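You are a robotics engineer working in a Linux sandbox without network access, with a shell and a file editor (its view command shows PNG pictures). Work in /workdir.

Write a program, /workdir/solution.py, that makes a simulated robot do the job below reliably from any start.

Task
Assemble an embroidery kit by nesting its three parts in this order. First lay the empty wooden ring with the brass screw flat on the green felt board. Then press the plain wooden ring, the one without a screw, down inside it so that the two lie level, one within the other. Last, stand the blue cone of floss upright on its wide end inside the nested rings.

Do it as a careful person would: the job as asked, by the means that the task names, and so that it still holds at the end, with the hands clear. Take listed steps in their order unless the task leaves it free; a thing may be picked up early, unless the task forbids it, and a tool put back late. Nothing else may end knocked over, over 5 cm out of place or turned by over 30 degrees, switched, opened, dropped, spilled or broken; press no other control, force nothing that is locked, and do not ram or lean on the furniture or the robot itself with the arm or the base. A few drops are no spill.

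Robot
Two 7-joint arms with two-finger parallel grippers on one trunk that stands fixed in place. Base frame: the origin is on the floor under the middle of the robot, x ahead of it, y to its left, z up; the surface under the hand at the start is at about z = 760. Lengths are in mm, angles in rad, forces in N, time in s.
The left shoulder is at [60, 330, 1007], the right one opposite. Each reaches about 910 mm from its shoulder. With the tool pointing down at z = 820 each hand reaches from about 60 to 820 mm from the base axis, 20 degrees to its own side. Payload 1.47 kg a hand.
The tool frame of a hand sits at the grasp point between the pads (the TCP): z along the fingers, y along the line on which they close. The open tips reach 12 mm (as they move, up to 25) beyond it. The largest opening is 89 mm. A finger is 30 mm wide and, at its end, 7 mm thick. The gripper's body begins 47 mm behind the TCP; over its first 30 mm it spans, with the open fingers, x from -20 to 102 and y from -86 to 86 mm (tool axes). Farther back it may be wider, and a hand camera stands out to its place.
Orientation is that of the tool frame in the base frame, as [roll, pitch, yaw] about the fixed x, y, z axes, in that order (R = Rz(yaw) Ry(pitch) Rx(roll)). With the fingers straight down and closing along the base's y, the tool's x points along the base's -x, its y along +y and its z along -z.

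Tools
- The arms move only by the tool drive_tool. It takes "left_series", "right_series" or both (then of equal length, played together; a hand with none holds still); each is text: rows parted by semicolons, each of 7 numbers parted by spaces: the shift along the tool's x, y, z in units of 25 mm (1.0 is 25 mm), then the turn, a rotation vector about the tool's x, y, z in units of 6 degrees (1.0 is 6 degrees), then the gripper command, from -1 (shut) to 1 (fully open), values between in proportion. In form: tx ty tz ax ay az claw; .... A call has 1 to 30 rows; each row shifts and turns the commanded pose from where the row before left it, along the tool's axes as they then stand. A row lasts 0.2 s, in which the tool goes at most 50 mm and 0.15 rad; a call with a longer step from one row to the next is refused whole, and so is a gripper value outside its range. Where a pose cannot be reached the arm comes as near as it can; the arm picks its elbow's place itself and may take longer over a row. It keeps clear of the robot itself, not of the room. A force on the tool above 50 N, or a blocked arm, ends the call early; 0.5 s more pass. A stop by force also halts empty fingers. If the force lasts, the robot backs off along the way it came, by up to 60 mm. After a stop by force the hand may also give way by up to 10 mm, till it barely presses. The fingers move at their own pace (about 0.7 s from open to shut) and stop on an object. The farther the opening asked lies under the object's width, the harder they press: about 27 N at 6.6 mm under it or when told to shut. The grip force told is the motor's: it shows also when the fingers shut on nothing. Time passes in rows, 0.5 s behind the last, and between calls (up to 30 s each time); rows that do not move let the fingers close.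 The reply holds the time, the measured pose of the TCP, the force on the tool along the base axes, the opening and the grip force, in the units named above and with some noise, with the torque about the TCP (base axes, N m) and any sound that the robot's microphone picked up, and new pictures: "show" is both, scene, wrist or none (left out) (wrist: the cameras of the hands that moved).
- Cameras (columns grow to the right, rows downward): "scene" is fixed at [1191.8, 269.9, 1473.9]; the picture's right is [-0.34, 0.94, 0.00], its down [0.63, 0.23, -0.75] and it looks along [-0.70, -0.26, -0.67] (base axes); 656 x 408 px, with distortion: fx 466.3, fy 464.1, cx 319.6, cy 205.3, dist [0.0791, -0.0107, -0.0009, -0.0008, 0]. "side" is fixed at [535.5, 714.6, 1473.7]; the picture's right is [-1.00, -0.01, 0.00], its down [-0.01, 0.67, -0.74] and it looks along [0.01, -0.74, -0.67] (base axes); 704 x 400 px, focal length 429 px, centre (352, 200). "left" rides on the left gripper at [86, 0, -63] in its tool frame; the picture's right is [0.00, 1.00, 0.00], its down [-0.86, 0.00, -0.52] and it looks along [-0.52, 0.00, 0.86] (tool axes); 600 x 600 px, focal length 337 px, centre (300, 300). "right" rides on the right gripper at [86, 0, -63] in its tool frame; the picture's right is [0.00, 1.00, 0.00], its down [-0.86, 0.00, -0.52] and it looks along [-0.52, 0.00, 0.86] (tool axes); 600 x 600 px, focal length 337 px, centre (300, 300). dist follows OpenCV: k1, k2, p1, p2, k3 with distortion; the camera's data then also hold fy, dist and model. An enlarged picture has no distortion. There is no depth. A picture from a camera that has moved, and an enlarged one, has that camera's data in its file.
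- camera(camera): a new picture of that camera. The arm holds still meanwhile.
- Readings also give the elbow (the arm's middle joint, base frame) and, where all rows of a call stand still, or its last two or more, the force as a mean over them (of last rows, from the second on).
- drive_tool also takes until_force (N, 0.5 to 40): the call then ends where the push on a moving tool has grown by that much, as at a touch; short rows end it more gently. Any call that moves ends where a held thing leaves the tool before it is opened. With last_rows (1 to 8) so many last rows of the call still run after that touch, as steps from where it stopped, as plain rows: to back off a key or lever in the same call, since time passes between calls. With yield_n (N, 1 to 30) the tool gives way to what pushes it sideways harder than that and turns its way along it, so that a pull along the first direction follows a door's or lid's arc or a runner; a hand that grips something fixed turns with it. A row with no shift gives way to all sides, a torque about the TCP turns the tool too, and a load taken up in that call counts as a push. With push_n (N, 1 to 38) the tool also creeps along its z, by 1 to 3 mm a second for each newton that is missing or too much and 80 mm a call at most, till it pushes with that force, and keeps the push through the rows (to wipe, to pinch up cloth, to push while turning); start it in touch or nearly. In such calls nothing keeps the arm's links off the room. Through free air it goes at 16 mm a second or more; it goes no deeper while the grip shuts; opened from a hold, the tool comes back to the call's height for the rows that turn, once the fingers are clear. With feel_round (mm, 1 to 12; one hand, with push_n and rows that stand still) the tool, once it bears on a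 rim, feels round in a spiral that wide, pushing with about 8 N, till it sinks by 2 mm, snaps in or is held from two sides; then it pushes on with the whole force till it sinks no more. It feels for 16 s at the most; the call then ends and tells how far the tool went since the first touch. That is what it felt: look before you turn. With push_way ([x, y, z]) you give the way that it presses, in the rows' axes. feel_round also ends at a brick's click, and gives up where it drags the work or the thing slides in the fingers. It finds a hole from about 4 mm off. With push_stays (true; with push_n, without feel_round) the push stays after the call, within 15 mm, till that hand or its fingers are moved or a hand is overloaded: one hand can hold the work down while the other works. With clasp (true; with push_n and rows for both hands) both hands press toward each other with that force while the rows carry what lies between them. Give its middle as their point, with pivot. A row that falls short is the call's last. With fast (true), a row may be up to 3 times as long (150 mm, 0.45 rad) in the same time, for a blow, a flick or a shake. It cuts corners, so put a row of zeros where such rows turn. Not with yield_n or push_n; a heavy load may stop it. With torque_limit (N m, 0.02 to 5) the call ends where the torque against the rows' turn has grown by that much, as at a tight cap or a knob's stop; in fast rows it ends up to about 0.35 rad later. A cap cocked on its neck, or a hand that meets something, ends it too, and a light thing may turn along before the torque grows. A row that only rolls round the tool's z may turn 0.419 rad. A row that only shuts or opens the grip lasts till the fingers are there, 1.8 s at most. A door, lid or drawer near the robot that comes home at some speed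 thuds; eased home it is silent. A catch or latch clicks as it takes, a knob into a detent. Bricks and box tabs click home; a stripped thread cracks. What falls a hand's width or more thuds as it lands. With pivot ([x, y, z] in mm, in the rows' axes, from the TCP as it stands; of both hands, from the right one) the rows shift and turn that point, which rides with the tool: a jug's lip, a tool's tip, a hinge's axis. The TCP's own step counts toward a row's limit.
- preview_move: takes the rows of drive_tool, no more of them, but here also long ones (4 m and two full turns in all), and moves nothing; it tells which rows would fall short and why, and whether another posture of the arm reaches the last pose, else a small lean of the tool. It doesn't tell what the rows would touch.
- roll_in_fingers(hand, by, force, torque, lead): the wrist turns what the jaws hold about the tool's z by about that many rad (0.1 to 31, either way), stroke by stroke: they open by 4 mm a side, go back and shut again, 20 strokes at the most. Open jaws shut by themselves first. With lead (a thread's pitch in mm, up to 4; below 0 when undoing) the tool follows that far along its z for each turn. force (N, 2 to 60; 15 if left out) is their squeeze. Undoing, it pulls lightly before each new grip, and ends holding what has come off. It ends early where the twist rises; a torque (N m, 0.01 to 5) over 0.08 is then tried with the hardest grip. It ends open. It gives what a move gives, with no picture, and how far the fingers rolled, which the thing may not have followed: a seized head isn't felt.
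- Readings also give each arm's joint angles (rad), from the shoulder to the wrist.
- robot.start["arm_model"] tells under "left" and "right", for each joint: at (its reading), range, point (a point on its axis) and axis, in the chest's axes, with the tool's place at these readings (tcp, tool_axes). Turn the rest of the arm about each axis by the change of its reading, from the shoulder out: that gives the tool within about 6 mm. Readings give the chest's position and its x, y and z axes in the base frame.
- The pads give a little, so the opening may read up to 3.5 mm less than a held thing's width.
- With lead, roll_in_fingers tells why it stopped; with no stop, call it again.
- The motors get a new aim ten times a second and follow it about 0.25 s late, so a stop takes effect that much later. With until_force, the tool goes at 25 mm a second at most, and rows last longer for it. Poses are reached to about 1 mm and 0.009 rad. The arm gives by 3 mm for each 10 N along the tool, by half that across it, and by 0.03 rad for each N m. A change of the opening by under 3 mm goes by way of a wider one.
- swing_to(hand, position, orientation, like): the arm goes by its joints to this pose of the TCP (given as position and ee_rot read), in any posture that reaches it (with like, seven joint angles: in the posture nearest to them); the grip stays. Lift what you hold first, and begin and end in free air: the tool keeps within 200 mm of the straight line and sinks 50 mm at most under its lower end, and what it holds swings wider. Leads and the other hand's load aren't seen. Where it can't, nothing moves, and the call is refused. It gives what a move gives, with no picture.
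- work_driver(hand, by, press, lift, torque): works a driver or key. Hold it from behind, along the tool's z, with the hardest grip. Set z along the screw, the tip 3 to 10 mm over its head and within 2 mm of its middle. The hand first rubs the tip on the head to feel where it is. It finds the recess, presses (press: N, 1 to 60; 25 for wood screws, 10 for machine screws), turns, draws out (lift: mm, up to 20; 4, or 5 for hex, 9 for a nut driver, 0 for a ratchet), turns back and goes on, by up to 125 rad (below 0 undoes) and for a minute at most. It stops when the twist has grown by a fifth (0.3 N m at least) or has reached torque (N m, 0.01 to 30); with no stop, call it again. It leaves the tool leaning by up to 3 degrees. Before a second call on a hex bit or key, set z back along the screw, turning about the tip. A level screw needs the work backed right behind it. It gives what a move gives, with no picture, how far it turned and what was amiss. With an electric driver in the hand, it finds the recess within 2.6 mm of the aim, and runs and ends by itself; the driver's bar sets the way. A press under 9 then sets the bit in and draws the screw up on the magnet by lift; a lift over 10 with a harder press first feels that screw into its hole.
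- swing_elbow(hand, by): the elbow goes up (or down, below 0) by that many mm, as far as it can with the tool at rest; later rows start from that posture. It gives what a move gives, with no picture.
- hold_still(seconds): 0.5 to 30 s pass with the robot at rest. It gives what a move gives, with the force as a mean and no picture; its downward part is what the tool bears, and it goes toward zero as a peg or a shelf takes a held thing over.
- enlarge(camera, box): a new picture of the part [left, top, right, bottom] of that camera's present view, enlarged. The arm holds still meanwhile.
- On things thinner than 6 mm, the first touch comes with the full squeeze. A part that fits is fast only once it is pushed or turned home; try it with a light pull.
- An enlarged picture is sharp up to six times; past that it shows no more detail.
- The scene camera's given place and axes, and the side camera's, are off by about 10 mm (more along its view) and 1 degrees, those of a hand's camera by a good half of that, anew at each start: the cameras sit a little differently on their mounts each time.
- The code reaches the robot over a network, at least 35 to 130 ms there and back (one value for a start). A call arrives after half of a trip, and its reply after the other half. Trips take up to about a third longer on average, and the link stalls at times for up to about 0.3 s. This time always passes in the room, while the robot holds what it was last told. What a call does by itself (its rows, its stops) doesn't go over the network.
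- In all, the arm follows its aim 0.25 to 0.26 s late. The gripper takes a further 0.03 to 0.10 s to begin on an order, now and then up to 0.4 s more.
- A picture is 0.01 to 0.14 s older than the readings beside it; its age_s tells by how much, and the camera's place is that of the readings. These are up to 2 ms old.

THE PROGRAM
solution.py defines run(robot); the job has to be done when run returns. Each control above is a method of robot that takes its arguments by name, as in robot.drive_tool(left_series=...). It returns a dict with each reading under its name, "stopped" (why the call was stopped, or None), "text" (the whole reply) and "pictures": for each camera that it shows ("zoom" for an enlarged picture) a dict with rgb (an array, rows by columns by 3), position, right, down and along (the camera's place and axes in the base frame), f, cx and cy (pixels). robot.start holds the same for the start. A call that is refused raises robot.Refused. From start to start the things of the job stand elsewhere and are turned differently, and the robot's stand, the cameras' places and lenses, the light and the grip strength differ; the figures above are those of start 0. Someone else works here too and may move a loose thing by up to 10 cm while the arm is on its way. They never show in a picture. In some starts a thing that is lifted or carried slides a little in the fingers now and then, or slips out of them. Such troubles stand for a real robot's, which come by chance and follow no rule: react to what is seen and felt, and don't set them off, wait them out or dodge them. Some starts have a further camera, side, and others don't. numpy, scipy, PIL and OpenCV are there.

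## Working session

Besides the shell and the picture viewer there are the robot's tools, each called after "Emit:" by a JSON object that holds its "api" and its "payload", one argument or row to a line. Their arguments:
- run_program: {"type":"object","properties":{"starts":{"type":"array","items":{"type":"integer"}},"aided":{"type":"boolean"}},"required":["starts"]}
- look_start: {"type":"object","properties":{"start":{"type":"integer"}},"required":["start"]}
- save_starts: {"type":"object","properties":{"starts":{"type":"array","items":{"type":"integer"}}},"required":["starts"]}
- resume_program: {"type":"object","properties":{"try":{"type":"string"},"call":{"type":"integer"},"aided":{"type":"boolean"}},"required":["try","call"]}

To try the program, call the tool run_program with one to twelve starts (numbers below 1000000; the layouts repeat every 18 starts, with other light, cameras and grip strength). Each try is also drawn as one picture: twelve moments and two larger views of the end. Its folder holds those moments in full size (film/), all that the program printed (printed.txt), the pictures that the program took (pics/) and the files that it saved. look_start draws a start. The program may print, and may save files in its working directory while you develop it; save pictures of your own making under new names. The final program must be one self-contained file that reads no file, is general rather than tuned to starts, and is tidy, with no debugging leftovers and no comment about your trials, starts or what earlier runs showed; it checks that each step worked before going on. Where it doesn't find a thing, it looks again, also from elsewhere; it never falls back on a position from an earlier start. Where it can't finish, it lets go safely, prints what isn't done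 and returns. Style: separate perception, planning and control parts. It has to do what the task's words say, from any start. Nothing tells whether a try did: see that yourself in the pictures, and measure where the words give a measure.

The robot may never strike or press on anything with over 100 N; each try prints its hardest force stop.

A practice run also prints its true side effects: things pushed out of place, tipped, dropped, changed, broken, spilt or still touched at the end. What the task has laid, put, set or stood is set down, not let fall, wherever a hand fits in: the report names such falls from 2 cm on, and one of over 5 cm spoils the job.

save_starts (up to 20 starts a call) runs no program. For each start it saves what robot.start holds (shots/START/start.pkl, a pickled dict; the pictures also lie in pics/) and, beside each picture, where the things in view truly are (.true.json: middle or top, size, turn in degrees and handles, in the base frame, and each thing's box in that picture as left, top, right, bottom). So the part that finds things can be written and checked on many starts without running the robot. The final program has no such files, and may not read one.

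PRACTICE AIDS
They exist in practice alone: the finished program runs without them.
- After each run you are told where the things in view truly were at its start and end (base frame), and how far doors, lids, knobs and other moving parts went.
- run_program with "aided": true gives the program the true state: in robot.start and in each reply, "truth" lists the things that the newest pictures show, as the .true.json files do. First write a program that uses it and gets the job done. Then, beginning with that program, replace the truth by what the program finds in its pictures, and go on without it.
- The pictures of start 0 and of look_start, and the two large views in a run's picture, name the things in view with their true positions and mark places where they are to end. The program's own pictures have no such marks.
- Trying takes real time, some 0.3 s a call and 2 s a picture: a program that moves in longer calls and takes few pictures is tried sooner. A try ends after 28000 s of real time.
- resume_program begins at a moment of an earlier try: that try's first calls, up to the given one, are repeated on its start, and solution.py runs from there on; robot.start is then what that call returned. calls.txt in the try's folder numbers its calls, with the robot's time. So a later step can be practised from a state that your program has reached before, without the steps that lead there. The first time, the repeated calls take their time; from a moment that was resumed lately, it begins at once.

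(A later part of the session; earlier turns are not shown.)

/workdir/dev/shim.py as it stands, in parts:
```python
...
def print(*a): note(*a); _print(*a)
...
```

```bash
cd /workdir/dev; cat p2_planning.py p3_control.py
```

```text
# ======================================================================================
# Planning
# ======================================================================================

SAFE_HEIGHT = 140.0                         # of the TCP over the table: clear of all that stands there
CARRY_HEIGHT = 36.0                         # of a carried thing's underside over the table
WRIST_CLEARANCE = 95.0                      # of the wrist's middle over the table
RING_OPENING = 24.0
GRIP_DEPTH = {OUTER: 7.5, INNER: 4.5}       # the plain ring's lower half must be free to enter
CONE_GRIP_HEIGHT = 64.0
LYING_CONE_OPENING = 66.0

# Balls (x, y, z, radius in tool axes) that enclose a hand with nearly shut fingers.
HAND_BALLS = np.array([(0, 0, 5, 28), (0, 0, -25, 35), (0, 45, -55, 30), (0, -45, -55, 30),
                       (0, 0, -95, 55), (50, 0, -75, 28), (86, 0, -68, 26), (-40, 0, -120, 35)], float)


class Arm:
    """What one arm can reach, and where its camera looks."""

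    def __init__(self, start, side):
        model, chest = start["arm_model"][side], np.array(start["chest axes"])
        joints = np.array(start["chest position"]) + np.array(model["point"]) @ chest
        tool = measured_pose(start, side)
        self.side = side
        self.shoulder = joints[1]
        self.length = np.linalg.norm(joints[3] - joints[1]) + np.linalg.norm(joints[5] - joints[3])
        wrist = (joints[5] - tool[:3]) @ tool_axes(tool)
        self.wrist_back, self.wrist_aside = -wrist[2], np.hypot(wrist[0], wrist[1])
        # The last joint limits the tool's yaw, counted from the way the arm points.
        spin = np.sign(np.array(model["axis"][6]) @ chest @ UP)
        self.yaw_window = np.sort(tool[5] - bearing(tool[:3] - self.shoulder)
                                  + spin * (np.array(model["range"][6]) - model["at"][6]))
        camera = Lens(start["pictures"][side])
        self.eye = (camera.eye - tool[:3]) @ axes_of(tool)
        self.sight = (camera.axes[2] - 0.16 * camera.axes[1]) @ axes_of(tool)   # just over the fingers

    def yaws(self, place, margin=0.4):
        low, high = bearing(place[:3] - self.shoulder) + self.yaw_window
        return np.linspace(low + margin, high - margin, 28)

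    def strain(self, tool):
        """0 for an easy pose, growing as the arm stretches or folds, infinite if it cannot be taken."""
        lean = rotation([*lean_towards(axes_of(tool)[:, 2]), 0.0])
        outward = heading(bearing(tool[:3] - self.shoulder))
        wrist = tool[:3] + lean @ (self.wrist_back * UP - self.wrist_aside * outward)
        reach = np.linalg.norm(wrist - self.shoulder)
        if reach > self.length - 8 or wrist[2] < TABLE_GUESS + WRIST_CLEARANCE:
            return np.inf
        return max(0.0, reach + 80 - self.length, 270 - reach) / 35

    def parking(self, table, yaw):
        place = np.array([self.shoulder[0] + 250, 1.7 * self.shoulder[1], table + 260])
        return make_pose(place, np.clip(yaw, *self.yaws(place, margin=0.7)[[0, -1]]))


def measured_pose(reply, side, near_yaw=0.0):
    axes = Rotation.from_euler("xyz", reply[f"{side}_ee_rot"]).as_matrix()
    return pose_from(reply[f"{side}_position"], axes @ FINGERS_DOWN, near_yaw)


@dataclass
class Grip:
    """Where a held thing's origin and axis lie relative to the tool."""
    offset: np.ndarray
    axis: np.ndarray

    @classmethod
    def between(cls, tool, pose):
        return cls((pose[:3] - tool[:3]) @ axes_of(tool), axes_of(pose)[:, 2] @ axes_of(tool))

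    def thing(self, tool):
        """The thing's pose when the tool is there."""
        axes = axes_of(tool)
        return make_pose(tool[:3] + axes @ self.offset, 0.0, lean_towards(axes @ self.axis))

    def tool(self, stop):
        """The tool pose that holds the thing upright at a stop: its place, with the tool's yaw."""
        tool = make_pose(stop[:3], stop[5], -lean_towards(self.axis))
        return shifted(tool, -axes_of(tool) @ self.offset)


@dataclass
class Transfer:
    """A way to move a thing."""
    pick: np.ndarray                        # the tool's pose as it grips
    lifted: np.ndarray                      # the same, clear of the ground
    route: list                             # the thing's stops in the air
    path: list                              # all the poses that the tool has to reach


def above(tool, table):
    return at_height(tool, max(tool[2], table + SAFE_HEIGHT))


def is_lying(cone):
    return slant(cone) > 0.8


def underside(thing):
    """Height of a flat or standing thing's origin over what it rests on."""
    return 0.0 if thing is CONE else thing.half_height


def landing(thing, place, yaw, world):
    """The stop at which the thing rests, flat or standing, at the place."""
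    return make_pose([*place[:2], world.ground(place[:3]) + underside(thing)], yaw)


def viewpoints(arm, target, distance, yaw, tilt, table):
    """Tool poses that aim the hand's camera at the target, nearest to the wished yaw first."""
    outward = bearing(target[:3] - arm.shoulder)
    options = []
    for option, lean_out in itertools.product(arm.yaws(target, margin=0.5), (0.0, 0.2, 0.4, 0.6)):
        lean = lean_out * heading(outward - option - np.pi / 2)[:2] + [0.0, -tilt]
        tool = make_pose(target[:3], option, lean)
        sight = axes_of(tool) @ arm.sight
        tool = shifted(tool, -axes_of(tool) @ arm.eye - distance * sight)
        tool = shifted(tool, sight * max(table + SAFE_HEIGHT - tool[2], 0) / sight[2])
        if sight[2] < -0.7:
            options.append((abs(option - yaw) + 3 * lean_out + arm.strain(tool), tool))
    return [tool for cost, tool in sorted(options, key=lambda item: item[0]) if cost < np.inf]


def board_spot(arm, board):
    """A point on the felt, a little nearer to the arm than the board's middle."""
    return board[:3] + 40 * heading(bearing(arm.shoulder - board[:3])) + BOARD.thickness * UP


def fingertips(tool, openings):
    """Points of the fingers' ends at each of the openings."""
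    local = [(x, sign * (opening / 2 + y), tip_reach(opening)) for opening in openings
             for sign in (1, -1) for y in (0, 3.5, 7) for x in (-15, -7, 0, 7, 15)]
    return tool[:3] + np.array(local) @ tool_axes(tool).T


def raised_clear(tool, openings, world, thing):
    """The tool pose, raised as far as needed to keep the fingertips off what lies there."""
    tips = fingertips(tool, openings)
    return shifted(tool, UP * max(0.0, (world.surface(tips, without=thing) + 1.2 - tips[:, 2]).max()))


def ring_pinch(ring, pose, yaw, side, world):
    """The tool pose that pinches the ring's wall on that side, and how deep it gets hold."""
    point = ring.circle(pose, yaw + side * np.pi / 2)
    tips = point[2] + ring.half_height - GRIP_DEPTH[ring]
    wished = at_height(make_pose(point, yaw), tips + tip_reach(6))
    tool = raised_clear(wished, (6, 15, RING_OPENING), world, ring)
    return tool, GRIP_DEPTH[ring] - (tool[2] - wished[2])


def ring_picks(arm, ring, world):
    """Costs and poses of the ways to pinch a ring, away from the screw and rather on the near side."""
    pose = world.poses[ring]
    for yaw, side in itertools.product(arm.yaws(pose), (1, -1)):
        tool, depth = ring_pinch(ring, pose, yaw, side, world)
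        angle = bearing(tool[:3] - pose[:3])
        cost = np.cos(angle) + 0.5 * (GRIP_DEPTH[ring] - depth)
        if ring is OUTER and world.screw is not None:
            from_screw = abs(wrap(angle - world.screw))
            cost += np.inf if from_screw < 0.65 else 0.4 * (from_screw > np.pi - 0.3)
        if depth > 3.2:
            yield cost, tool


def cone_picks(arm, world):
    """Costs and poses of the ways to grip the cone across its axis."""
    pose = world.poses[CONE]
    if not is_lying(pose):
        tilts = (0.0, 0.3, 0.45, 0.6, 0.72, -0.5, -0.8, -1.0)
        for yaw, tilt in itertools.product(arm.yaws(pose, margin=0.25), tilts):
            yield 2 * abs(tilt - 0.3), make_pose(CONE.along(pose, CONE_GRIP_HEIGHT), yaw, (0.0, -tilt))
        return
    low, high = arm.yaws(pose, margin=0.1)[[0, -1]]
    yaws = bearing(axes_of(pose)[:, 2]) + np.pi * np.arange(-4, 5)
    for yaw, tilt in itertools.product(yaws[(low < yaws) & (yaws < high)], (0.0, 0.35, -0.95, -1.05)):
        tool = make_pose(CONE.along(pose, 52.0), yaw, (0.0, -tilt))
        yield abs(tilt), raised_clear(tool, (36, 50, LYING_CONE_OPENING), world, CONE)


def routes(start, end):
    """Ways through the air: straight, bent to either side, or over the top of the cone."""
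    middle = (start + end) / 2
    aside = np.cross(UP, heading(bearing(end[:3] - start[:3])))
    yield [start, end]
    for bend in (60, -60, 120, -120):
        yield [start, shifted(middle, bend * aside), end]
    yield [shifted(start, 85 * UP), shifted(end, 85 * UP)]


def cone_clearance(path, grip, ring, world):
    """The least gap between the cone and the hand or its ring along the path."""
    if CONE not in world.poses or ring is CONE:
        return np.inf
    heights = np.linspace(10, CONE.height - 10, 6)
    cone, cone_radii = CONE.along(world.poses[CONE], heights), np.interp(heights, [0, 96], [25, 16])
    gap = np.inf
    for start, end in zip(path, path[1:]):
        for tool in np.linspace(start, end, 3 + int(np.linalg.norm(end[:3] - start[:3]) / 25)):
            balls = tool[:3] + HAND_BALLS[:, :3] @ tool_axes(tool).T
            distances = np.linalg.norm(balls[:, None] - cone, axis=-1) - HAND_BALLS[:, 3:] - cone_radii
            gap = min(gap, distances.min())
            if grip is not None:
                rim = ring.circle(grip.thing(tool), ring.angles[::4])
                gap = min(gap, (np.linalg.norm(rim[:, None] - cone, axis=-1) - 4 - cone_radii).min())
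    return gap


def transfers(arm, thing, target, yaw_now, world):
    """Ways for this arm to bring a thing upright to the target, the best first."""
    pose, table = world.poses[thing], world.table
    height = table + CARRY_HEIGHT + underside(thing)
    options = []
    for cost, pick in cone_picks(arm, world) if thing is CONE else ring_picks(arm, thing, world):
        cost += 0.15 * abs(pick[5] - yaw_now) + arm.strain(pick)
        cost += sum(apart(pick, miss) < 35 and abs(wrap(pick[5] - miss[5])) < 0.5 for miss in world.misses)
        grip = Grip.between(pick, pose)
        if cost == np.inf or not -0.75 < -lean_towards(grip.axis)[1] < 1.35:
            continue
        for yaw in arm.yaws(target):
            end = make_pose([*target[:2], height], yaw)
            tool = grip.tool(end)
            extra = 0.4 * abs(yaw - pick[5]) + arm.strain(tool)
            if thing is INNER and world.screw is not None:
                extra += 1.0 * (abs(wrap(bearing(tool[:3] - target[:3]) - world.screw)) < 0.5)
            if extra < np.inf:
                options.append((cost + extra, pick, grip, end))
    options.sort(key=lambda option: option[0])
    for wanted, detours in ((30.0, 1), (8.0, 5), (4.0, 6)):
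        for _, pick, grip, end in options:
            place = grip.tool(landing(thing, target, end[5], world))
            arrival, departure = [above(pick, table), pick], [place, above(place, table)]
            if min(cone_clearance(leg, None, thing, world) for leg in (arrival, departure)) < wanted:
                continue
            start = make_pose([*pose[:2], height], end[5] if is_lying(pose) else pick[5])
            for route in itertools.islice(routes(start, end), detours):
                tools = [grip.tool(stop) for stop in route]
                if cone_clearance(tools, grip, thing, world) > wanted:
                    lifted = shifted(pick, np.clip(tools[0][2] - pick[2], 20, 40) * UP)
                    yield Transfer(pick, lifted, route, [*arrival, lifted, *tools, *departure])
                    break


def press_points(arm, yaw, world):
    """Sets of three tool poses whose shut fingertips rest on the nested rings, the most spread first."""
    pose = world.poses[INNER]
    yaw = np.clip(yaw, *arm.yaws(pose, margin=0.7)[[0, -1]])
    for spread in (2.1, 1.8, 1.5, 1.2, 0.8, 0.4):
        angles = bearing(arm.shoulder - pose[:3]) + spread * np.array([-1, 0, 1])
        yield [at_height(make_pose(point, yaw), world.rim + tip_reach(0.0))
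               for point in INNER.circle(pose, angles, extra=1.0)]


def handover_places(arms, places):
    """Some of the places, those that both arms reach most easily first."""
    ranked = sorted(places, key=lambda place: max(apart(place, arm.shoulder) for arm in arms))
    return ranked[:60:12]


def choose_arm(arms, thing, place, target):
    """The side of the arm that reaches the place, and if it can the target, with most ease."""
    extra = 150.0 if thing is CONE else 55.0

    def cost(arm):
        limit = arm.length + arm.wrist_aside + extra
        there, onward = apart(place, arm.shoulder), apart(target, arm.shoulder)
        return there > limit, max(there, onward)

    return min(arms, key=cost).side


# ======================================================================================
# Control
# ======================================================================================

FREE_STEP, CARRY_STEP, CLOSE_STEP, FEEL_STEP = 38.0, 22.0, 12.0, 2.0    # per row
TURN_STEP = 0.12
TOUCH_FORCE = 4.0
EMPTY_GAP = 2.0                             # fingers that shut this far hold nothing


def claw_for(opening):
    return 2 * opening / FULL_OPENING - 1


def series(poses, claw):
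    """The rows that lead the tool through the poses."""
    rows = []
    for start, end in zip(poses, poses[1:]):
        axes = tool_axes(start)
        turn = Rotation.from_matrix(axes.T @ tool_axes(end)).as_rotvec(degrees=True)
        rows.append(" ".join(f"{v:.5f}" for v in (*((end - start)[:3] @ axes / 25), *(turn / 6), claw)))
    return ";".join(rows)


def steps_needed(start, end, step, turn):
    change = end - start
    return max(1, int(np.ceil(max(np.linalg.norm(change[:3]) / step, np.linalg.norm(change[3:]) / turn))))


class Hand:
    """One arm with its gripper and camera. A move that does not arrive raises a Setback."""

    def __init__(self, robot, side):
        self.robot, self.side = robot, side
        self.arm = Arm(robot.start, side)
        self.white = table_colour(robot.start["pictures"][side])
        self.mount = None
        self.pose = self.aim = measured_pose(robot.start, side)
        self.opening = robot.start[f"{side}_finger_gap"]
        self.claw = claw_for(FULL_OPENING)
        self.load = None                    # the thing in the fingers
        self.grip = None
        self.parked = False

    def _drive(self, poses, **options):
        reply = self.robot.drive_tool(**{f"{self.side}_series": series(poses, self.claw)}, **options)
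        miss = measured_pose(reply, self.side, poses[-1][5]) - poses[-1]
        arrived = np.linalg.norm(miss[:3]) < 6 and np.linalg.norm(miss[3:]) < 0.04
        self.pose = measured_pose(reply, self.side, poses[-1][5] if arrived else poses[len(poses) // 2][5])
        # Rows count from the commanded pose, which the reading shows only roughly.
        self.aim = poses[-1] + 0.5 * miss if arrived and not reply["stopped"] else self.pose
        self.opening = reply[f"{self.side}_finger_gap"]
        self.parked = False
        if self.load is not None and self.opening <= EMPTY_GAP:
            raise Setback(f"the {self.load.name} has left the fingers")
        return reply["stopped"], arrived

    def reaches(self, path):
        """Whether the arm can follow the path from where it is."""
        poses = [self.aim]
        for goal in path:
            poses += list(np.linspace(poses[-1], goal, steps_needed(poses[-1], goal, 250, 0.8) + 1)[1:])
        try:
            reply = self.robot.preview_move(**{f"{self.side}_series": series(poses, self.claw)})
        except self.robot.Refused:
            return False
        return "fall short" not in reply["text"]

    def move(self, goal, step=FREE_STEP, must_arrive=True):
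        """Go straight to a pose, easing in and out."""
        turn = TURN_STEP if self.load is None else 0.6 * TURN_STEP
        for legs in range(-(-steps_needed(self.aim, goal, step, turn) // 25), 0, -1):
            end = self.aim + (goal - self.aim) / legs
            count = steps_needed(self.aim, end, step, turn)
            pace = np.r_[0.35, 0.7, np.ones(count - 1), 0.6, 0.25] if count > 1 else np.array([0.7, 0.3])
            shares = np.r_[0.0, np.cumsum(pace) / pace.sum(), 1.0]
            stopped, arrived = self._drive(self.aim + np.outer(shares, end - self.aim))
            if stopped or (must_arrive and not arrived):
                raise Setback(f"the {self.side} hand did not arrive: {stopped or 'out of reach'}")

    def lower(self, depth, force=TOUCH_FORCE):
        """Feel straight down by at most this much. True if the tool touched something."""
        goal = shifted(self.aim, -depth * UP)
        poses = np.linspace(self.aim, goal, min(steps_needed(self.aim, goal, FEEL_STEP, 1), 30) + 1)
        stopped, arrived = self._drive(poses, until_force=force)
        if not (stopped or arrived):
            raise Setback(f"the {self.side} hand cannot reach that low")
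        return bool(stopped)

    def feel_height(self, point):
        """The height of the surface at about this point, from a light touch with the shut fingers."""
        self.claw = claw_for(0.0)
        self.move(make_pose(point + (tip_reach(0.0) + 25) * UP, self.aim[5]), CARRY_STEP)
        if not self.lower(50):
            raise Setback(f"the {self.side} hand feels no surface")
        return self.pose[2] - tip_reach(0.0)

    def bring(self, stop, step=CARRY_STEP):
        """Move the load, upright, to a stop."""
        self.move(self.grip.tool(stop), step)

    def nudge(self, shift):
        self.move(shifted(self.aim, shift), CLOSE_STEP)

    def open_to(self, opening):
        self.load = self.grip = None
        self.claw = claw_for(opening)
        self._drive([self.aim, self.aim])

    def lift_to(self, height, step=CLOSE_STEP):
        """Go straight up to this height, or as near to it as the arm reaches."""
        if self.aim[2] < height - 4:
            self.move(at_height(self.aim, height), step, must_arrive=False)

    def rise(self, table):
        self.lift_to(table + SAFE_HEIGHT, CARRY_STEP)

    def view(self, picture=None):
        """A new picture from this hand's camera, or the given one, ready for measuring."""
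        picture = picture or self.robot.camera(camera=self.side)["pictures"][self.side]
        view = View(picture, self.white, np.zeros(6) if self.mount is None else self.mount)
        view.hide_fingers(self.pose, self.opening, slack=12.0 if self.mount is None else 2.5)
        return view

    def look_at(self, target, table, distance=250.0, yaw=None, tilt=0.0):
        """Aim the camera at a place on the table and take a picture; None if it is out of reach."""
        self.rise(table)
        self.claw = claw_for(FULL_OPENING)
        options = viewpoints(self.arm, np.r_[target[:2], table], distance,
                             self.aim[5] if yaw is None else yaw, tilt, table)
        tool = next((tool for tool in options[:40:2] if self.reaches([tool])), None)
        if tool is None:
            return None
        self.move(tool)
        if self.opening < FULL_OPENING - 3:
            self.open_to(FULL_OPENING)
        return self.view()

    def park(self, table):
        if not self.parked:
            self.rise(table)
            self.move(self.arm.parking(table, self.aim[5]))
            self.parked = True
```

```bash
cd /workdir/dev; cat p4_job.py
```

```text
# ======================================================================================
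# The job
# ======================================================================================

ATTEMPTS = 24
PRESS_FORCE = 10.0
CALIBRATION_VIEWS = [(0.0, 330, 0.1), (2.2, 250, -0.3), (1.1, 240, 0.15)]    # turn, distance, tilt
SWEEP = [(x, y) for x in (480.0, 700.0) for y in (0.0, 300.0, 580.0, -300.0, -580.0)]
BETWEEN_THE_ARMS = np.array([480.0, 0.0])


class Lookout:
    """Finds things with the cameras and keeps the world up to date."""

    def __init__(self, robot, hands, world):
        self.robot, self.hands, self.world = robot, hands, world
        pictures = robot.start["pictures"]
        self.whites = {name: table_colour(picture) for name, picture in pictures.items() if name not in hands}
        views = [hand.view(pictures[side]) for side, hand in hands.items()]
        views += [View(pictures[name], white) for name, white in self.whites.items()]
        self.leads = {thing: spot(thing, views, world)[:2] for thing in (BOARD, OUTER, INNER, CONE)}

    def make_room(self, hand):
        for other in self.hands.values():
            if other is not hand:
                other.park(self.world.table)
        return hand

    def hand_for(self, thing, place):
        """The hand that best reaches the place and, from there, the board."""
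        arms = [hand.arm for hand in self.hands.values()]
        return self.hands[choose_arm(arms, thing, place, self.world.poses.get(BOARD, place))]

    def places_to_look(self, thing):
        """Where the thing may be: where it was last seen, then wherever new pictures suggest."""
        if thing in self.world.poses:
            yield self.world.poses[thing]
        while self.leads[thing]:
            yield self.leads[thing].pop(0)
        self.make_room(None)
        views = [View(self.robot.camera(camera=name)["pictures"][name], white)
                 for name, white in self.whites.items()]
        yield from spot(thing, views, self.world)[:3]
        for place in np.array(SWEEP):
            hand = min(self.hands.values(), key=lambda each: apart(each.arm.shoulder, place))
            view = self.make_room(hand).look_at(place, self.world.table, distance=340)
            yield from spot(thing, [view] if view else [], self.world)[:2]

    def sight_board(self, hand, place):
        """Views of the board from three sides, or None. The first hand also feels how high it lies."""
        world = self.world
        yaws = hand.arm.yaws(place, margin=0.6)
        first = np.clip(hand.aim[5], yaws[0], yaws[-1])
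        way = 1 if first < yaws.mean() else -1
        sightings = []
        for turn, distance, tilt in CALIBRATION_VIEWS:
            if len(sightings) == 2 and all(each.mount is None for each in self.hands.values()):
                world.table = hand.feel_height(board_spot(hand.arm, place)) - BOARD.thickness
            view = hand.look_at(place, world.table, distance, first + way * turn, tilt)
            fit = view and find_board(view, world.table, calibrated=False)
            if fit is None:
                return None
            sightings.append((view, fit))
            place = fit.pose
        return sightings

    def calibrate(self, hand):
        """Find how the hand's camera really sits."""
        for place in self.places_to_look(BOARD):
            for _ in range(2):
                sightings = self.sight_board(self.make_room(hand), place)
                if sightings is None:
                    break
                mount, place, misfit = solve_mount(sightings, self.world.table)
                if misfit < 0.7:
                    hand.mount, self.world.poses[BOARD] = mount, place
                    return
        raise Setback("the felt board is not to be seen")

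    def survey(self, view, place, sought):
        """Measure the sought thing and all that lies at the place. Elsewhere, closer looks stand."""
        world, found = self.world, find_all(view, self.world, place)
        kept = {thing: pose for thing, pose in world.poses.items()
                if thing is not sought and apart(pose, place) > 60 and not (thing is CONE and thing in found)}
        world.poses = {**found, **kept}
        if OUTER in found and OUTER not in kept:
            world.screw = find_screw(view, world)

    def locate(self, thing, hand=None):
        """Take a close look at the thing. Returns the hand that looked."""
        world = self.world
        for place in self.places_to_look(thing):
            for _ in range(3):
                looker = hand or self.hand_for(thing, place)
                if looker.mount is None:
                    self.calibrate(looker)
                view = self.make_room(looker).look_at(place, world.table)
                if view is None:
                    break
                self.survey(view, place, thing)
                if thing not in world.poses:
                    break
                if apart(world.poses[thing], place) < 45:
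                    self.leads[thing] = []
                    return looker
                place = world.poses[thing]
        raise Setback(f"the {thing.name} is not to be seen")

    def check_grip(self, hand, view):
        """Measure how the load sits in the fingers."""
        guess = hand.grip.thing(hand.pose)
        if hand.load is CONE:
            pose = fit_held_cone(view, guess, hand.pose)
        else:
            pinch = hand.pose[:3] + tool_axes(hand.pose)[:, 2] * (tip_reach(hand.opening) - 2)
            pose = fit_held_ring(view, hand.load, guess, pinch, view.hiding(self.world.others(hand.load)))
        if pose is None:
            raise Setback(f"the {hand.load.name} is not where the fingers should hold it")
        hand.grip = Grip.between(hand.pose, pose)
        return pose

    def line_up(self, hand, goal):
        """The poses of the load and of what it is to go on or into, both from one picture."""
        world, view = self.world, hand.view()
        held, known = self.check_grip(hand, view), world.poses[goal]
        hidden = view.hiding({hand.load: held})
        if hand.load is CONE:               # it has room to spare, so the rings need only be there
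            if ring_shows_at(view, goal, known, hidden):
                return held, known
        else:
            fit = (find_board(view, world.table, known, hidden) if goal is BOARD else
                   fit_edges(view, goal, world.laid_flat(goal, known), FLAT, (14, 8, 4, 3), hidden))
            if fit and fit.holds(30, 0.55):
                world.poses[goal] = fit.pose
                return held, fit.pose
        raise Setback(f"the {goal.name} is no longer where it was")


class Handler:
    """Picks things up, carries them and sets them down."""

    def __init__(self, lookout):
        self.lookout, self.hands, self.world = lookout, lookout.hands, lookout.world
        self.way_back = []                  # the stops that the load has passed, the last first

    def plan(self, hand, thing, target):
        options = transfers(hand.arm, thing, target, hand.aim[5], self.world)
        return next((each for each in itertools.islice(options, 0, 150, 3) if hand.reaches(each.path)), None)

    def grip_at(self, hand, thing, pick, leeway, widths):
        """Feel down to the pick pose and shut the fingers on something of about these widths."""
        if not (hand.lower(hand.aim[2] - pick[2]) and hand.pose[2] > pick[2] + leeway):
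            hand.open_to(0.0)
            if widths[0] < hand.opening < widths[1]:
                return
        self.world.misses.append(pick)
        raise Setback(f"the fingers did not get hold of the {thing.name}")

    def pick_ring(self, hand, ring, pick):
        world, known = self.world, self.world.poses[ring]
        hand.claw = claw_for(RING_OPENING)
        hand.move(above(pick, world.table))
        hand.move(shifted(pick, 32 * UP), CARRY_STEP)
        view = hand.view()
        fit = fit_edges(view, ring, known, [10, 10, 4, 0.03, 0.03, 0], hidden=view.hiding(world.others(ring)))
        if not fit.holds(40, 0.5) or apart(fit.pose, known) > 6:
            raise Setback(f"the {ring.name} is no longer where it was")
        pose = world.settled(ring, fit.pose)
        side = np.sign(wrap(bearing(pick[:3] - known[:3]) - pick[5]))
        pick = ring_pinch(ring, pose, pick[5], side, world)[0]
        hand.move(shifted(pick, 14 * UP), CLOSE_STEP)
        self.grip_at(hand, ring, pick, 1.5, (3.0, 9.0))
        return pose

    def pick_cone(self, hand, pick):
        world, known = self.world, self.world.poses[CONE]
        hand.move(above(pick, world.table))
        found = find_cone(hand.view(), world)
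        shift = found and CONE.along(found[1], 55.0) - CONE.along(known, 55.0)
        if found is None or np.linalg.norm(shift) > 16 or axes_of(found[1])[:, 2] @ axes_of(known)[:, 2] < 0.85:
            raise Setback("the blue cone is no longer where it was")
        pick = shifted(pick, shift * [1, 1, 0])
        hand.claw = claw_for(LYING_CONE_OPENING if is_lying(known) else FULL_OPENING)
        hand.move(at_height(pick, min(hand.aim[2], pick[2] + 70)), CLOSE_STEP)
        self.grip_at(hand, CONE, pick, 6.0, (26.0, 54.0))
        return found[1]

    def carry(self, hand, thing, transfer):
        """Pick the thing up and bring it over the place where it is to land."""
        pose = self.pick_cone(hand, transfer.pick) if thing is CONE else self.pick_ring(hand, thing, transfer.pick)
        hand.load, hand.grip = thing, Grip.between(hand.pose, pose)
        del self.world.poses[thing]
        self.way_back = []
        hand.lift_to(transfer.lifted[2])
        self.lookout.check_grip(hand, hand.view())
        for stop in transfer.route:
            hand.bring(stop)
            self.way_back.insert(0, stop)

    def fetch(self, hand, thing, goal):
        """Bring the thing over the goal. False if this hand could only pass it on to the other."""
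        transfer = self.plan(hand, thing, self.world.poses[goal])
        if transfer is None:
            self.pass_on(hand, thing)
            return False
        self.carry(hand, thing, transfer)
        return True

    def pass_on(self, hand, thing):
        """Set the thing down on bare table that both arms reach."""
        world = self.world
        view = hand.look_at(BETWEEN_THE_ARMS, world.table, distance=340)
        places = free_places(view, world.table, thing.radius + 25) if view else []
        for place in handover_places([each.arm for each in self.hands.values()], places):
            transfer = self.plan(hand, thing, place)
            if transfer:
                self.carry(hand, thing, transfer)
                self.set_down(hand, place)
                return
        raise Setback(f"the {thing.name} cannot be brought to its place")

    def set_down(self, hand, place):
        """Lower the load, upright, until it rests at the place, and let go."""
        tool = hand.grip.tool(landing(hand.load, place, hand.aim[5], self.world))
        hand.lift_to(tool[2] + 24)
        hand.move(at_height(tool, hand.aim[2]), CLOSE_STEP)
        if not any(hand.lower(depth) for depth in (hand.aim[2] - tool[2] + 8, 12)):
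            raise Setback(f"the {hand.load.name} does not come to rest")
        self.let_go(hand, FULL_OPENING if hand.load is CONE else hand.opening + 12)

    def let_go(self, hand, opening):
        self.world.poses[hand.load] = hand.grip.thing(hand.pose)
        hand.open_to(opening)
        hand.rise(self.world.table)

    def put_back(self, hand):
        """Take the load back the way it came. If that has failed before, lower it where it is."""
        way, self.way_back = self.way_back, []
        if way:
            hand.lift_to(hand.aim[2] + 15)
            self.lookout.check_grip(hand, hand.view())
            hand.lift_to(hand.grip.tool(way[0])[2])
            for stop in way:
                hand.bring(stop)
            self.set_down(hand, way[-1])
        else:
            hand.lower(hand.aim[2] - self.world.table - 15)
            self.let_go(hand, min(hand.opening + 24, FULL_OPENING))

    def free_the_hands(self):
        """Put back whatever is held, and raise the hands."""
        for hand in self.hands.values():
            if hand.load is not None and hand.opening > EMPTY_GAP:
                self.put_back(hand)
            elif hand.load is not None:
                self.lookout.leads[hand.load] = [hand.grip.thing(hand.pose)]
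                hand.load = None
            elif hand.claw == claw_for(0.0) and hand.opening > EMPTY_GAP:
                hand.open_to(min(hand.opening + 14, FULL_OPENING))
            hand.rise(self.world.table)


class Job:
    """The steps of the task, and the checks that tell which of them are still to do."""

    def __init__(self, robot):
        self.robot, self.world = robot, World()
        self.hands = {side: Hand(robot, side) for side in ("left", "right")}
        self.lookout = Lookout(robot, self.hands, self.world)
        self.handler = Handler(self.lookout)
        self.pressed = False

    def outer_is_laid(self):
        poses = self.world.poses
        return (OUTER in poses and BOARD in poses and slant(poses[OUTER]) < 0.04
                and BOARD.margin(poses[BOARD], OUTER.circle(poses[OUTER], extra=OUTER.half_wall)).min() > 1)

    def inner_is_in(self):
        poses = self.world.poses
        if OUTER not in poses or INNER not in poses or apart(poses[INNER], poses[OUTER]) > 4:
            return False
        return self.pressed or (poses[INNER][2] - poses[OUTER][2] < 3.5 and slant(poses[INNER]) < 0.05)

    def cone_is_stood(self):
        poses = self.world.poses
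        return (INNER in poses and CONE in poses and slant(poses[CONE]) < 0.15
                and apart(poses[CONE], poses[INNER]) < INNER.radius - CONE.radius - 8)

    def still_to_do(self):
        """Words, part and action of each step that is not done, in their order."""
        steps = [(self.outer_is_laid(), "lay the ring with the screw on the board", OUTER, self.lay_outer),
                 (self.inner_is_in(), "put the plain ring inside it", INNER, self.nest_inner),
                 (self.inner_is_in() and self.pressed, "press the plain ring level", INNER, self.press_inner),
                 (self.cone_is_stood(), "stand the cone inside the rings", CONE, self.stand_cone)]
        return [step for done, *step in steps if not done]

    def lay_outer(self, hand):
        if self.handler.fetch(hand, OUTER, BOARD):
            self.handler.set_down(hand, self.lookout.line_up(hand, BOARD)[1])
            self.lookout.locate(OUTER, hand)

    def nest_inner(self, hand):
        self.pressed = False
        if not self.handler.fetch(hand, INNER, OUTER):
            return
        if not any(self.try_insertion(hand) for _ in range(5)):
            raise Setback("the plain ring does not go in")
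        # Drawing it towards the fingers leaves all the play for the far side to drop in.
        hand.nudge(1.2 * UP + heading(bearing((hand.pose - self.world.poses[OUTER])[:3])))
        self.handler.let_go(hand, hand.opening + 6)

    def try_insertion(self, hand):
        """Line the held ring up with the other and lower it. True once it has entered."""
        rim, yaw = self.world.rim, hand.aim[5]
        hand.lift_to(rim + 45)
        hand.bring(make_pose([*self.world.poses[OUTER][:2], rim + 30], yaw), CLOSE_STEP)
        held, outer = self.lookout.line_up(hand, OUTER)
        if apart(outer, held) > 6 or slant(held) > 0.04:
            return False
        tool = hand.grip.tool(make_pose([*outer[:2], rim + INNER.half_height + 4], yaw))
        hand.move(tool, CLOSE_STEP)
        if apart(tool, hand.pose) > 0.7:
            hand.nudge((tool - hand.pose)[:3] * [0.8, 0.8, 0.0])
        hand.lower(15)
        return hand.pose[2] - tip_reach(hand.opening) < rim + 2     # a finger has come down on the rim

    def press_inner(self, hand):
        """Press the plain ring down at three places round its rim, feeling that it ends level."""
        table = self.world.table
        tools = next((tools for tools in press_points(hand.arm, hand.aim[5], self.world)
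                      if hand.reaches([above(tools[0], table), *tools, above(tools[-1], table)])), None)
        if tools is None:
            raise Setback("the nested rings are out of reach")
        hand.claw = claw_for(0.0)
        hand.move(above(tools[0], table))
        heights = []
        for tool in tools:
            hand.move(shifted(tool, 16 * UP), CARRY_STEP)
            hand.lower(24, PRESS_FORCE)
            heights.append(hand.pose[2] - tool[2])
            hand.lift_to(tool[2] + 16)
        self.pressed = np.abs(heights).max() < 3 and np.ptp(heights) < 1.5
        self.lookout.locate(INNER, hand)

    def stand_cone(self, hand):
        if self.handler.fetch(hand, CONE, OUTER):
            self.handler.set_down(hand, self.lookout.line_up(hand, OUTER)[1])
            self.lookout.locate(CONE, hand)

    def advance(self, after_setback):
        """Look at the part that the next step needs, and take that step if it is still called for."""
        if after_setback or BOARD not in self.world.poses:
            self.lookout.locate(BOARD)
        if CONE not in self.world.poses:    # the rings have to pass it by
            self.lookout.locate(CONE)
        for _, part, _ in self.still_to_do()[:1]:
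            hand = self.lookout.locate(part)
            for _, needed, action in self.still_to_do()[:1]:
                if needed is part and BOARD in self.world.poses:
                    action(hand)

    def withdraw(self):
        self.handler.free_the_hands()
        self.lookout.make_room(None)

    def attempt(self, action, *arguments):
        """Whether the action went without a setback."""
        try:
            action(*arguments)
        except (Setback, self.robot.Refused) as setback:
            print(f"Setback: {setback}")
            return False
        return True

    def assemble(self):
        smooth = True
        for _ in range(ATTEMPTS):
            if smooth and not self.still_to_do():
                break
            smooth = self.attempt(self.handler.free_the_hands) and self.attempt(self.advance, not smooth)
        for _ in range(3):
            if self.attempt(self.withdraw):
                break


def run(robot):
    job = Job(robot)
    job.assemble()
    left = [words for words, _, _ in job.still_to_do()]
    print("Not done: " + "; ".join(left) if left else "The kit is assembled.")
```

```bash
cd /workdir/dev; sed -n 85,175p p1_perception.py; cat shim.py inj_back.py inj_cone.py nt.sh ed.py sheet.py
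```

```text
            "bare": ramp(-np.hypot(red, blue), -0.11, -0.07) * ramp(lit, 0.45, 0.6),
        }
        red, blue, lit = self.hues(1.3)     # the floss is finely striped
        self.cues["blue"] = ramp(blue + 0.3 * red, 0.12, 0.18) * ramp(-red, 0.0, 0.06) * ramp(lit, 0.06, 0.12)
        self.hidden = np.zeros(red.shape, np.uint8)
        self.hidden[[0, -1], :] = self.hidden[:, [0, -1]] = 1

    def hues(self, blur):
        """How much redder and bluer than green each pixel is, and how bright."""
        colour = cv2.GaussianBlur(self.colour, (0, 0), blur)
        logs = np.log(colour + 0.02)
        return logs[..., 0] - logs[..., 1], logs[..., 2] - logs[..., 1], colour.max(axis=2)

    def sample(self, image, pixels):
        return map_coordinates(image, [pixels[..., 1], pixels[..., 0]], order=1,
                               mode="nearest", output=np.float32)

    def read(self, cue, points, hidden=None):
        """A cue at these points, and whether each of them is in sight."""
        pixels = self.project(points)
        seen = self.sample(self.hidden if hidden is None else hidden, pixels) == 0
        return self.sample(self.cues[cue], pixels) * seen, seen

    def cover(self, mask, points):
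        hull = cv2.convexHull(np.round(self.project(points)).astype(np.int32))
        cv2.fillConvexPoly(mask, hull, 1)

    def hide_fingers(self, tool, opening, slack):
        """Mark the pixels that the fingers and their links may cover."""
        inner, tip = opening / 2, tip_reach(opening)
        sections = [(tip + slack, inner - slack, inner + 7 + slack),
                    (tip - 45, inner - slack, inner + 17 + slack),
                    (-47, -slack if opening < 60 else 20, 88)]
        for sign, pair in itertools.product((1, -1), zip(sections, sections[1:])):
            corners = [(x, sign * y, z) for z, *span in pair for y in span
                       for x in (-16 - slack, 16 + slack)]
            self.cover(self.hidden, tool[:3] + np.array(corners) @ tool_axes(tool).T)
        self.hidden[-40:] = 1

    def hiding(self, poses):
        """The hidden pixels together with those that things at these poses cover."""
        mask = self.hidden.copy()
        for thing, pose in poses.items():
            for piece in thing.pieces(pose):
                self.cover(mask, piece)
        return mask


@dataclass
class Edges:
    """Edges of a shape that were found in one picture."""
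    index: np.ndarray
    pixels: np.ndarray
    normals: np.ndarray
    looked_for: int

    def misfit(self, lens, shape, pose):
        points = shape.outline(pose, lens.eye)[0][self.index]
        return ((lens.project(points) - self.pixels) * self.normals).sum(axis=1)


@dataclass
class Fit:
    pose: np.ndarray
    edges: Edges
    matched: int                            # outline points that lie on an edge

    @property
    def share(self):
        return self.matched / max(self.edges.looked_for, 1)

    def holds(self, least_matched, least_share):
        return self.matched >= least_matched and self.share > least_share


def trace(view, shape, pose, reach, hidden):
    """Look for the shape's edges within reach pixels of where this pose puts them."""
    points, tangents, outward = shape.outline(pose, view.eye)
    start = view.project(points)
    along = view.project(points + 0.1 * tangents) - start
    normals = along[:, ::-1] * [1, -1] / (np.linalg.norm(along, axis=1)[:, None] + 1e-9)
    normals *= np.sign(((view.project(points + 0.1 * outward) - start) * normals).sum(1))[:, None]

    steps = np.arange(-reach - 3, reach + 3.01, 0.25)
    inside = uniform_filter1d(
        view.sample(view.cues[shape.cue], start[:, None] + steps[:, None] * normals[:, None]), 9, axis=1)
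    drop = inside[:, 6:-18] - inside[:, 18:-6]
    rough = steps[12 + (drop * (1 - 0.3 * np.abs(steps[12:-12]) / reach)).argmax(axis=1)]

    # The edge lies where the colour is halfway between that of the shape and its background.
    window = start[:, None] + (rough[:, None] + np.arange(-2, 2.01, 0.25))[..., None] * normals[:, None]


# ---- development shim (not part of the final program) ----
import pickle as _pickle, time as _time, traceback as _tb
np.set_printoptions(precision=2, suppress=True, linewidth=200)
_run = run
_LOG, _TEXT = [], []
def note(*a):
    _TEXT.append('[%d] ' % len(_LOG) + ' '.join(str(x) for x in a))
class _Rec:
    def __init__(s, robot): s.r = robot; s.start = robot.start; s.Refused = robot.Refused; s.truth = None
    def __getattr__(s, name):
        def call(**kw):
            try: r = getattr(s.r, name)(**kw)
            except s.Refused as e:
                _LOG.append((name, kw, ('refused', str(e)))); note('REFUSED', name, e); raise
            _LOG.append((name, kw, r))
            if r.get('truth'): s.truth = r['truth']
            if name == 'preview_move' and 'fall short' in r['text']: note('  preview', r['text'][:170])
            if r.get('stopped') and 'as much as was asked' not in r['stopped']: note('STOPPED', r['stopped'][:200])
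            return r
        return call
def _wrap(owner, name, show):
    f = owner[name] if isinstance(owner, dict) else getattr(owner, name)
    def g(*a, **k):
        r = f(*a, **k); t = show(a, r)
        if t: note(name, *t)
        return r
    if isinstance(owner, dict): owner[name] = g
    else: setattr(owner, name, g)
_NAMES = {'felt bead board': 'B', 'outer ring': 'O', 'inner hoop ring': 'I', 'floss cone': 'C'}
def _truth(job):
    return {_NAMES[t['name']]: [int(v) for v in t.get('top', t.get('centre'))] + ([t['tilt']] if t.get('tilt') else []) for t in (job.robot.truth or []) if t['name'] in _NAMES and not (t['name'] == 'floss cone' and t['centre'][1] < -380)}
def _p(p): return '(%.1f %.1f %.1f s%.3f)' % (*p[:3], slant(p))
_wrap(globals(), 'solve_mount', lambda a, r: (r[0][:3], np.degrees(r[0][3:]), 'board', r[1], 'misfit %.2f' % r[2], [s[1].matched for s in a[0]]))
_wrap(Lookout, 'survey', lambda a, r: (a[3].name[:5], [t.name[:5] + _p(p) for t, p in a[0].world.poses.items()], 'screw', a[0].world.screw and round(np.degrees(a[0].world.screw)), _truth(a[0])))
_wrap(Handler, 'plan', lambda a, r: (a[1].side, a[2].name, r and (r.pick, len(r.route), r.path[-2])))
_wrap(Lookout, 'check_grip', lambda a, r: (_p(r), 'off', a[1].grip.offset, 'axis', a[1].grip.axis, 'gap', a[1].opening))
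_wrap(Lookout, 'line_up', lambda a, r: ('held', _p(r[0]), 'goal', _p(r[1]), _LAST[-1], _truth(a[0])))
_wrap(Job, 'try_insertion', lambda a, r: (r, 'outer', _p(a[0].world.poses[OUTER]), 'held', _p(a[1].grip.thing(a[1].pose))))
_LAST = []
_wrap(globals(), 'fit_edges', lambda a, r: _LAST.append((r.matched, r.edges.looked_for)))
_wrap(Hand, 'lower', lambda a, r: (a[0].side, r, a[0].pose[:3], 'tips %.1f' % (a[0].pose[2] - tip_reach(a[0].opening))))
_wrap(Hand, 'open_to', lambda a, r: a[1] == 0 and (a[0].side, a[0].opening))
_print = print
def print(*a): note(*a); _print(*a)
def run(robot):
    t0 = _time.process_time()
    try: _run(_Rec(robot))
    except Exception: print('CRASH', _tb.format_exc()[-500:])
    note('cpu %.0f' % (_time.process_time() - t0))
    if type(robot).__name__ != 'Replay':
        _pickle.dump((robot.start, _LOG), open('log.pkl', 'wb'))
        open('notes.txt', 'w').write('\n'.join(_TEXT) + '\n')
ATTEMPTS = 10

# ---- injected put-back and hand-over (dev only) ----
_noplan = {OUTER, INNER, CONE}; _noline = {OUTER, INNER, CONE}
_plan, _line = Handler.plan, Lookout.line_up
def _plan2(self, hand, thing, target):
    if thing in _noplan: _noplan.remove(thing); note('INJECT no plan'); return None
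    return _plan(self, hand, thing, target)
def _line2(self, hand, goal):
    if hand.load in _noline: _noline.remove(hand.load); raise Setback('injected goal move')
    return _line(self, hand, goal)
Handler.plan, Lookout.line_up = _plan2, _line2
ATTEMPTS = 18

# ---- injected cone topples (dev only) ----
_rng = np.random.default_rng()
_left = [3]
_carry = Handler.carry
def _carry2(self, hand, thing, transfer):
    _carry(self, hand, thing, transfer)
    if thing is CONE and _left[0] > 0:
        _left[0] -= 1
        w = self.world; o = w.poses[OUTER]
        ang = np.sign(hand.arm.shoulder[1]) * _rng.uniform(0.9, 1.7)
        r = _rng.choice([45, 60, 75, 90, 110, 170])
        stop = make_pose([*(o[:3] + r * heading(ang))[:2], w.table + 36], hand.aim[5])
        hand.bring(stop)
        tool = hand.aim.copy()
        if slant(tool) < 0.8 and _rng.random() < 0.7:
            a = _rng.uniform(0, 2 * np.pi); tool[3:5] += 0.5 * np.array([np.cos(a), np.sin(a)])
            if hand.reaches([tool]): hand.move(tool)
        note('INJECT drop at r', r, hand.pose)
        hand.claw = 1.0; hand._drive([hand.aim] * 6); hand.opening = 0.0
        raise Setback('injected drop')
Handler.carry = _carry2
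_wrap(globals(), 'find_cone', lambda a, r: ('none',) if r is None else ('%.2f' % r[0], r[1], 'mid', CONE.along(r[1], 48.)))
ATTEMPTS = 16
#!/bin/bash
# nt.sh RUN FROM TO : compact notes
awk -v a=$2 -v b=$3 '{k=substr($1,2)+0} k>=a && k<=b' /workdir/runs/$1/notes.txt | sed "s/'felt[^']*'//; s/'ring (\([^']*\))'/O/; s/'plain[^']*'/I/; s/{'B.*'C'/{C/; s/{'B.*}//; s/array//g; s/  */ /g; s/screw [0-9None]*//" | cut -c1-200
def sub(path, old, new):
    s=open(path).read()
    assert s.count(old)>=1, (path, old)
    open(path,'w').write(s.replace(old,new))
def between(path, a, b, new):
    s=open(path).read()
    i=s.index(a); j=s.index(b,i)
    open(path,'w').write(s[:i]+new+s[j:])
import sys,pickle,numpy as np,cv2
from PIL import Image
start,log=pickle.load(open(sys.argv[1]+'/log.pkl','rb'))
ims=[]
for k in map(int,sys.argv[2:]):
    n,kw,r=log[k]; p=list(r['pictures'].values())[0]
    im=np.zeros((600,600,3),np.uint8); a=p['rgb'][:600,:600]; im[:a.shape[0],:a.shape[1]]=a
    cv2.putText(im,str(k),(5,25),0,0.8,(255,0,0),2); ims.append(im)
while len(ims)%3 and len(ims)>3: ims.append(np.zeros_like(ims[0]))
Image.fromarray(np.vstack([np.hstack(ims[i:i+3]) for i in range(0,len(ims),3)])).save('/tmp/sheet.png')
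```

```bash
cd /workdir; ls runs; cat runs/015_start13/printed.txt | head -40; dev/nt.sh 015_start13 205 250
```

```text
002_start0
003_start1
005_start1
006_start0
007_start0
008_start0
008_start8
009_start0
009_start15
009_start6
009_start8
010_start0
010_start15
010_start3
010_start8
011_start8
012_start0
012_start12
012_start14
012_start15
012_start17
012_start2
012_start3
012_start4
013_start1
013_start5
014_start16
014_start7
014_start9
015_start10
015_start13
Setback: the ring with the screw has left the fingers
Setback: injected goal move
Setback: injected goal move
Setback: injected goal move
Setback: the ring with the screw cannot be brought to its place
Setback: the ring with the screw cannot be brought to its place
Setback: the ring with the screw cannot be brought to its place
Setback: the ring with the screw cannot be brought to its place
Setback: the ring with the screw cannot be brought to its place
Setback: the ring with the screw cannot be brought to its place
Setback: the ring with the screw cannot be brought to its place
Setback: the ring with the screw cannot be brought to its place
Setback: the ring with the screw cannot be brought to its place
Not done: lay the ring with the screw on the board; put the plain ring inside it; press the plain ring level; stand the cone inside the rings
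[208] lower left True [479.7 -45.8 824.9] tips 801.2
[213] survey blue [, 'blue (480.1 -45.2 759.9 s0.000)', O, I]  {C: [480, -46, 808]}
[214] plan left blue cone (([480.12, -45.18, 823.9 , 0. , -0.3 , -0.87]), 2, ([523.08, 88.03, 831.9 , -0. , -0.3 , -0.96]))
[218] lower left False [480.5 -43.8 825.3] tips 812.7
[219] open_to left 40.1
[221] check_grip (481.3 -42.1 792.8 s0.000) off [-19.33 0.93 -64.28] axis [0.29 0. 0.96] gap 40.1
[223] Setback: injected goal move
[225] check_grip (522.0 87.8 810.9 s0.003) off [-19.33 0.93 -64.28] axis [0.29 0. 0.96] gap 35.8
[229] lower left True [479.8 -45.4 855.8] tips 831.7
[234] survey felt [, 'blue (480.8 -45.0 788.7 s0.001)']  {C: [477, -54, 808]}
[240] survey ring [, 'blue (476.9 -53.3 759.9 s0.000)', O, I]  {C: [477, -54, 808]}
[240] plan left ring with the 
[243] plan left ring with the 
[243] plan left ring with the 
[243] plan left ring with the 
[243] plan left ring with the 
[243] plan left ring with the 
[243] Setback: the ring with the cannot be brought to its place
[246] survey felt [, 'blue (476.9 -53.3 759.9 s0.000)', O, I]  {C: [477, -54, 808]}
[249] survey ring [, 'blue (477.3 -53.4 759.9 s0.000)', O, I]  {C: [477, -54, 808]}
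[249] plan left ring with the 
```

```bash
cd /workdir; cat > /tmp/gaps.py <<'E'
import pickle,glob,numpy as np
for f in sorted(glob.glob('runs/01[2-5]*/log.pkl')):
    start,log=pickle.load(open(f,'rb'))
    out=[];prev={}
    for k,(n,kw,r) in enumerate(log):
        if n!='drive_tool' or not isinstance(r,dict): continue
        s='left' if 'left_series' in kw else 'right'
        claw=float(kw[s+'_series'].split()[-1]); g=r[s+'_finger_gap']
        if claw==-1 and (g>20 or prev.get(s,0)>20):
            out.append('%d:%.1f'%(k,g)); prev[s]=g
        else: prev[s]=0
    print(f.split('/')[1],' '.join(out))
start,log=pickle.load(open('runs/015_start13/log.pkl','rb'))
for k in range(218,230):
    n,kw,r=log[k]
    if n=='drive_tool': print(k,r['clock'],r['left_position'],r['left_finger_gap'],r['left_wrist_force'],r['stopped'], len(kw['left_series'].split(';')))
E
python3 /tmp/gaps.py; python3 dev/sheet.py runs/015_start13 220 224
```

```text
012_start0 103:39.9 104:39.9 106:39.9 107:39.9 109:39.9 110:39.9 111:39.9
012_start12 104:40.4 105:40.4 107:40.4 108:0.0 131:40.5 132:40.5 134:40.5 135:40.5 137:40.5 138:40.5 139:40.5
012_start14 104:40.8 105:40.8 107:40.8 108:40.0 110:40.0 111:40.0 112:40.0
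012_start15 105:40.6 106:40.6 108:40.6 109:40.6 110:40.6 112:40.6 114:40.6 115:40.6 116:40.6 117:40.6 118:40.6 119:40.6 135:41.2 136:41.2 138:41.2 139:41.2 140:41.2 142:41.2 144:41.2 145:41.2 146:41.2 147:41.2 148:41.2 149:41.2 165:40.3 166:40.3 168:40.3 169:40.3 170:40.3 172:40.3 173:40.3 174:40.3
012_start17 108:41.0 109:41.0 111:41.0 112:41.0 114:41.0 115:41.0 116:41.0
012_start2 121:40.4 122:40.4 124:40.4 125:40.0 127:40.0 128:40.0 129:40.0
012_start3 104:41.0 105:41.0 107:41.0 108:41.0 109:0.0 132:40.1 133:40.1 135:40.1 136:40.1 138:40.1 139:40.1 140:40.1
012_start4 101:40.8 102:40.8 104:40.8 105:40.8 107:40.8 108:40.8 109:40.8
013_start1 119:40.8 120:40.8 122:40.8 123:40.8 124:40.8 139:43.7 140:43.7 142:43.7 143:43.7 144:43.7 146:43.7
013_start5 104:40.5 105:40.5 107:40.5 108:40.5 109:40.5 124:43.0 125:43.0 127:43.0 128:43.0 129:43.0 131:43.0 145:40.8 146:40.8 148:40.8 149:40.8 150:40.8 152:40.8 169:42.4 170:42.4 172:42.4 173:42.4 175:42.4 176:42.4 177:42.4 179:42.4 180:42.4
014_start16 279:40.8 280:40.8 282:40.8 283:40.8 285:40.8 286:40.8
014_start7 226:41.0 227:41.0 229:41.0 230:41.0 232:41.0 233:41.0
014_start9 168:40.4 169:40.4 171:40.4 172:40.4 174:40.4 175:40.4
015_start10 214:41.2 215:41.2 217:41.2 218:41.2 219:41.2 220:41.2 232:40.3 233:40.3 235:40.3 236:40.3 237:40.3 239:40.3 240:40.3 241:40.3 242:40.3 256:40.8 257:40.8 259:40.8 260:40.8 262:40.8 263:40.8
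015_start13 200:40.7 201:40.7 203:40.7 204:40.7 205:40.7 206:40.7 207:40.7 218:40.1 219:40.1 221:40.1 222:35.8 223:35.8 225:35.8 226:35.8 227:35.8 228:35.8
218 388.2 [480.5, -43.4, 825.4] 40.1 [0.3, 0.6, 0.4] None 1
219 390.1 [480.3, -42.5, 859.9] 40.1 [0.4, 0.7, -0.3] None 7
221 391.5 [479.0, -45.8, 863.2] 40.1 [-0.7, 0.5, -1.3] None 3
222 394.3 [522.8, 86.3, 863.8] 35.8 [-1.1, -0.7, 0.4] None 11
223 396.1 [520.9, 87.6, 878.0] 35.8 [-0.1, 0.2, -0.8] None 6
225 397.4 [521.8, 87.9, 863.8] 35.8 [-0.8, -0.4, 2.5] None 3
226 400.3 [478.8, -46.0, 862.0] 35.8 [0.3, -0.5, -0.1] None 11
227 401.5 [479.6, -45.1, 862.0] 35.8 [0.2, -0.5, -1.1] None 3
228 403.1 [479.8, -45.4, 855.8] 35.8 [0.2, 1.2, -0.9] stopped in row 5 (left hand): the force on the tool changed by as much as was asked; the commanded pose now lies on the row's line, as far along as the tool got 22
229 404.3 [479.8, -45.5, 855.7] 88.8 [0.3, -1.1, -0.7] None 1
```

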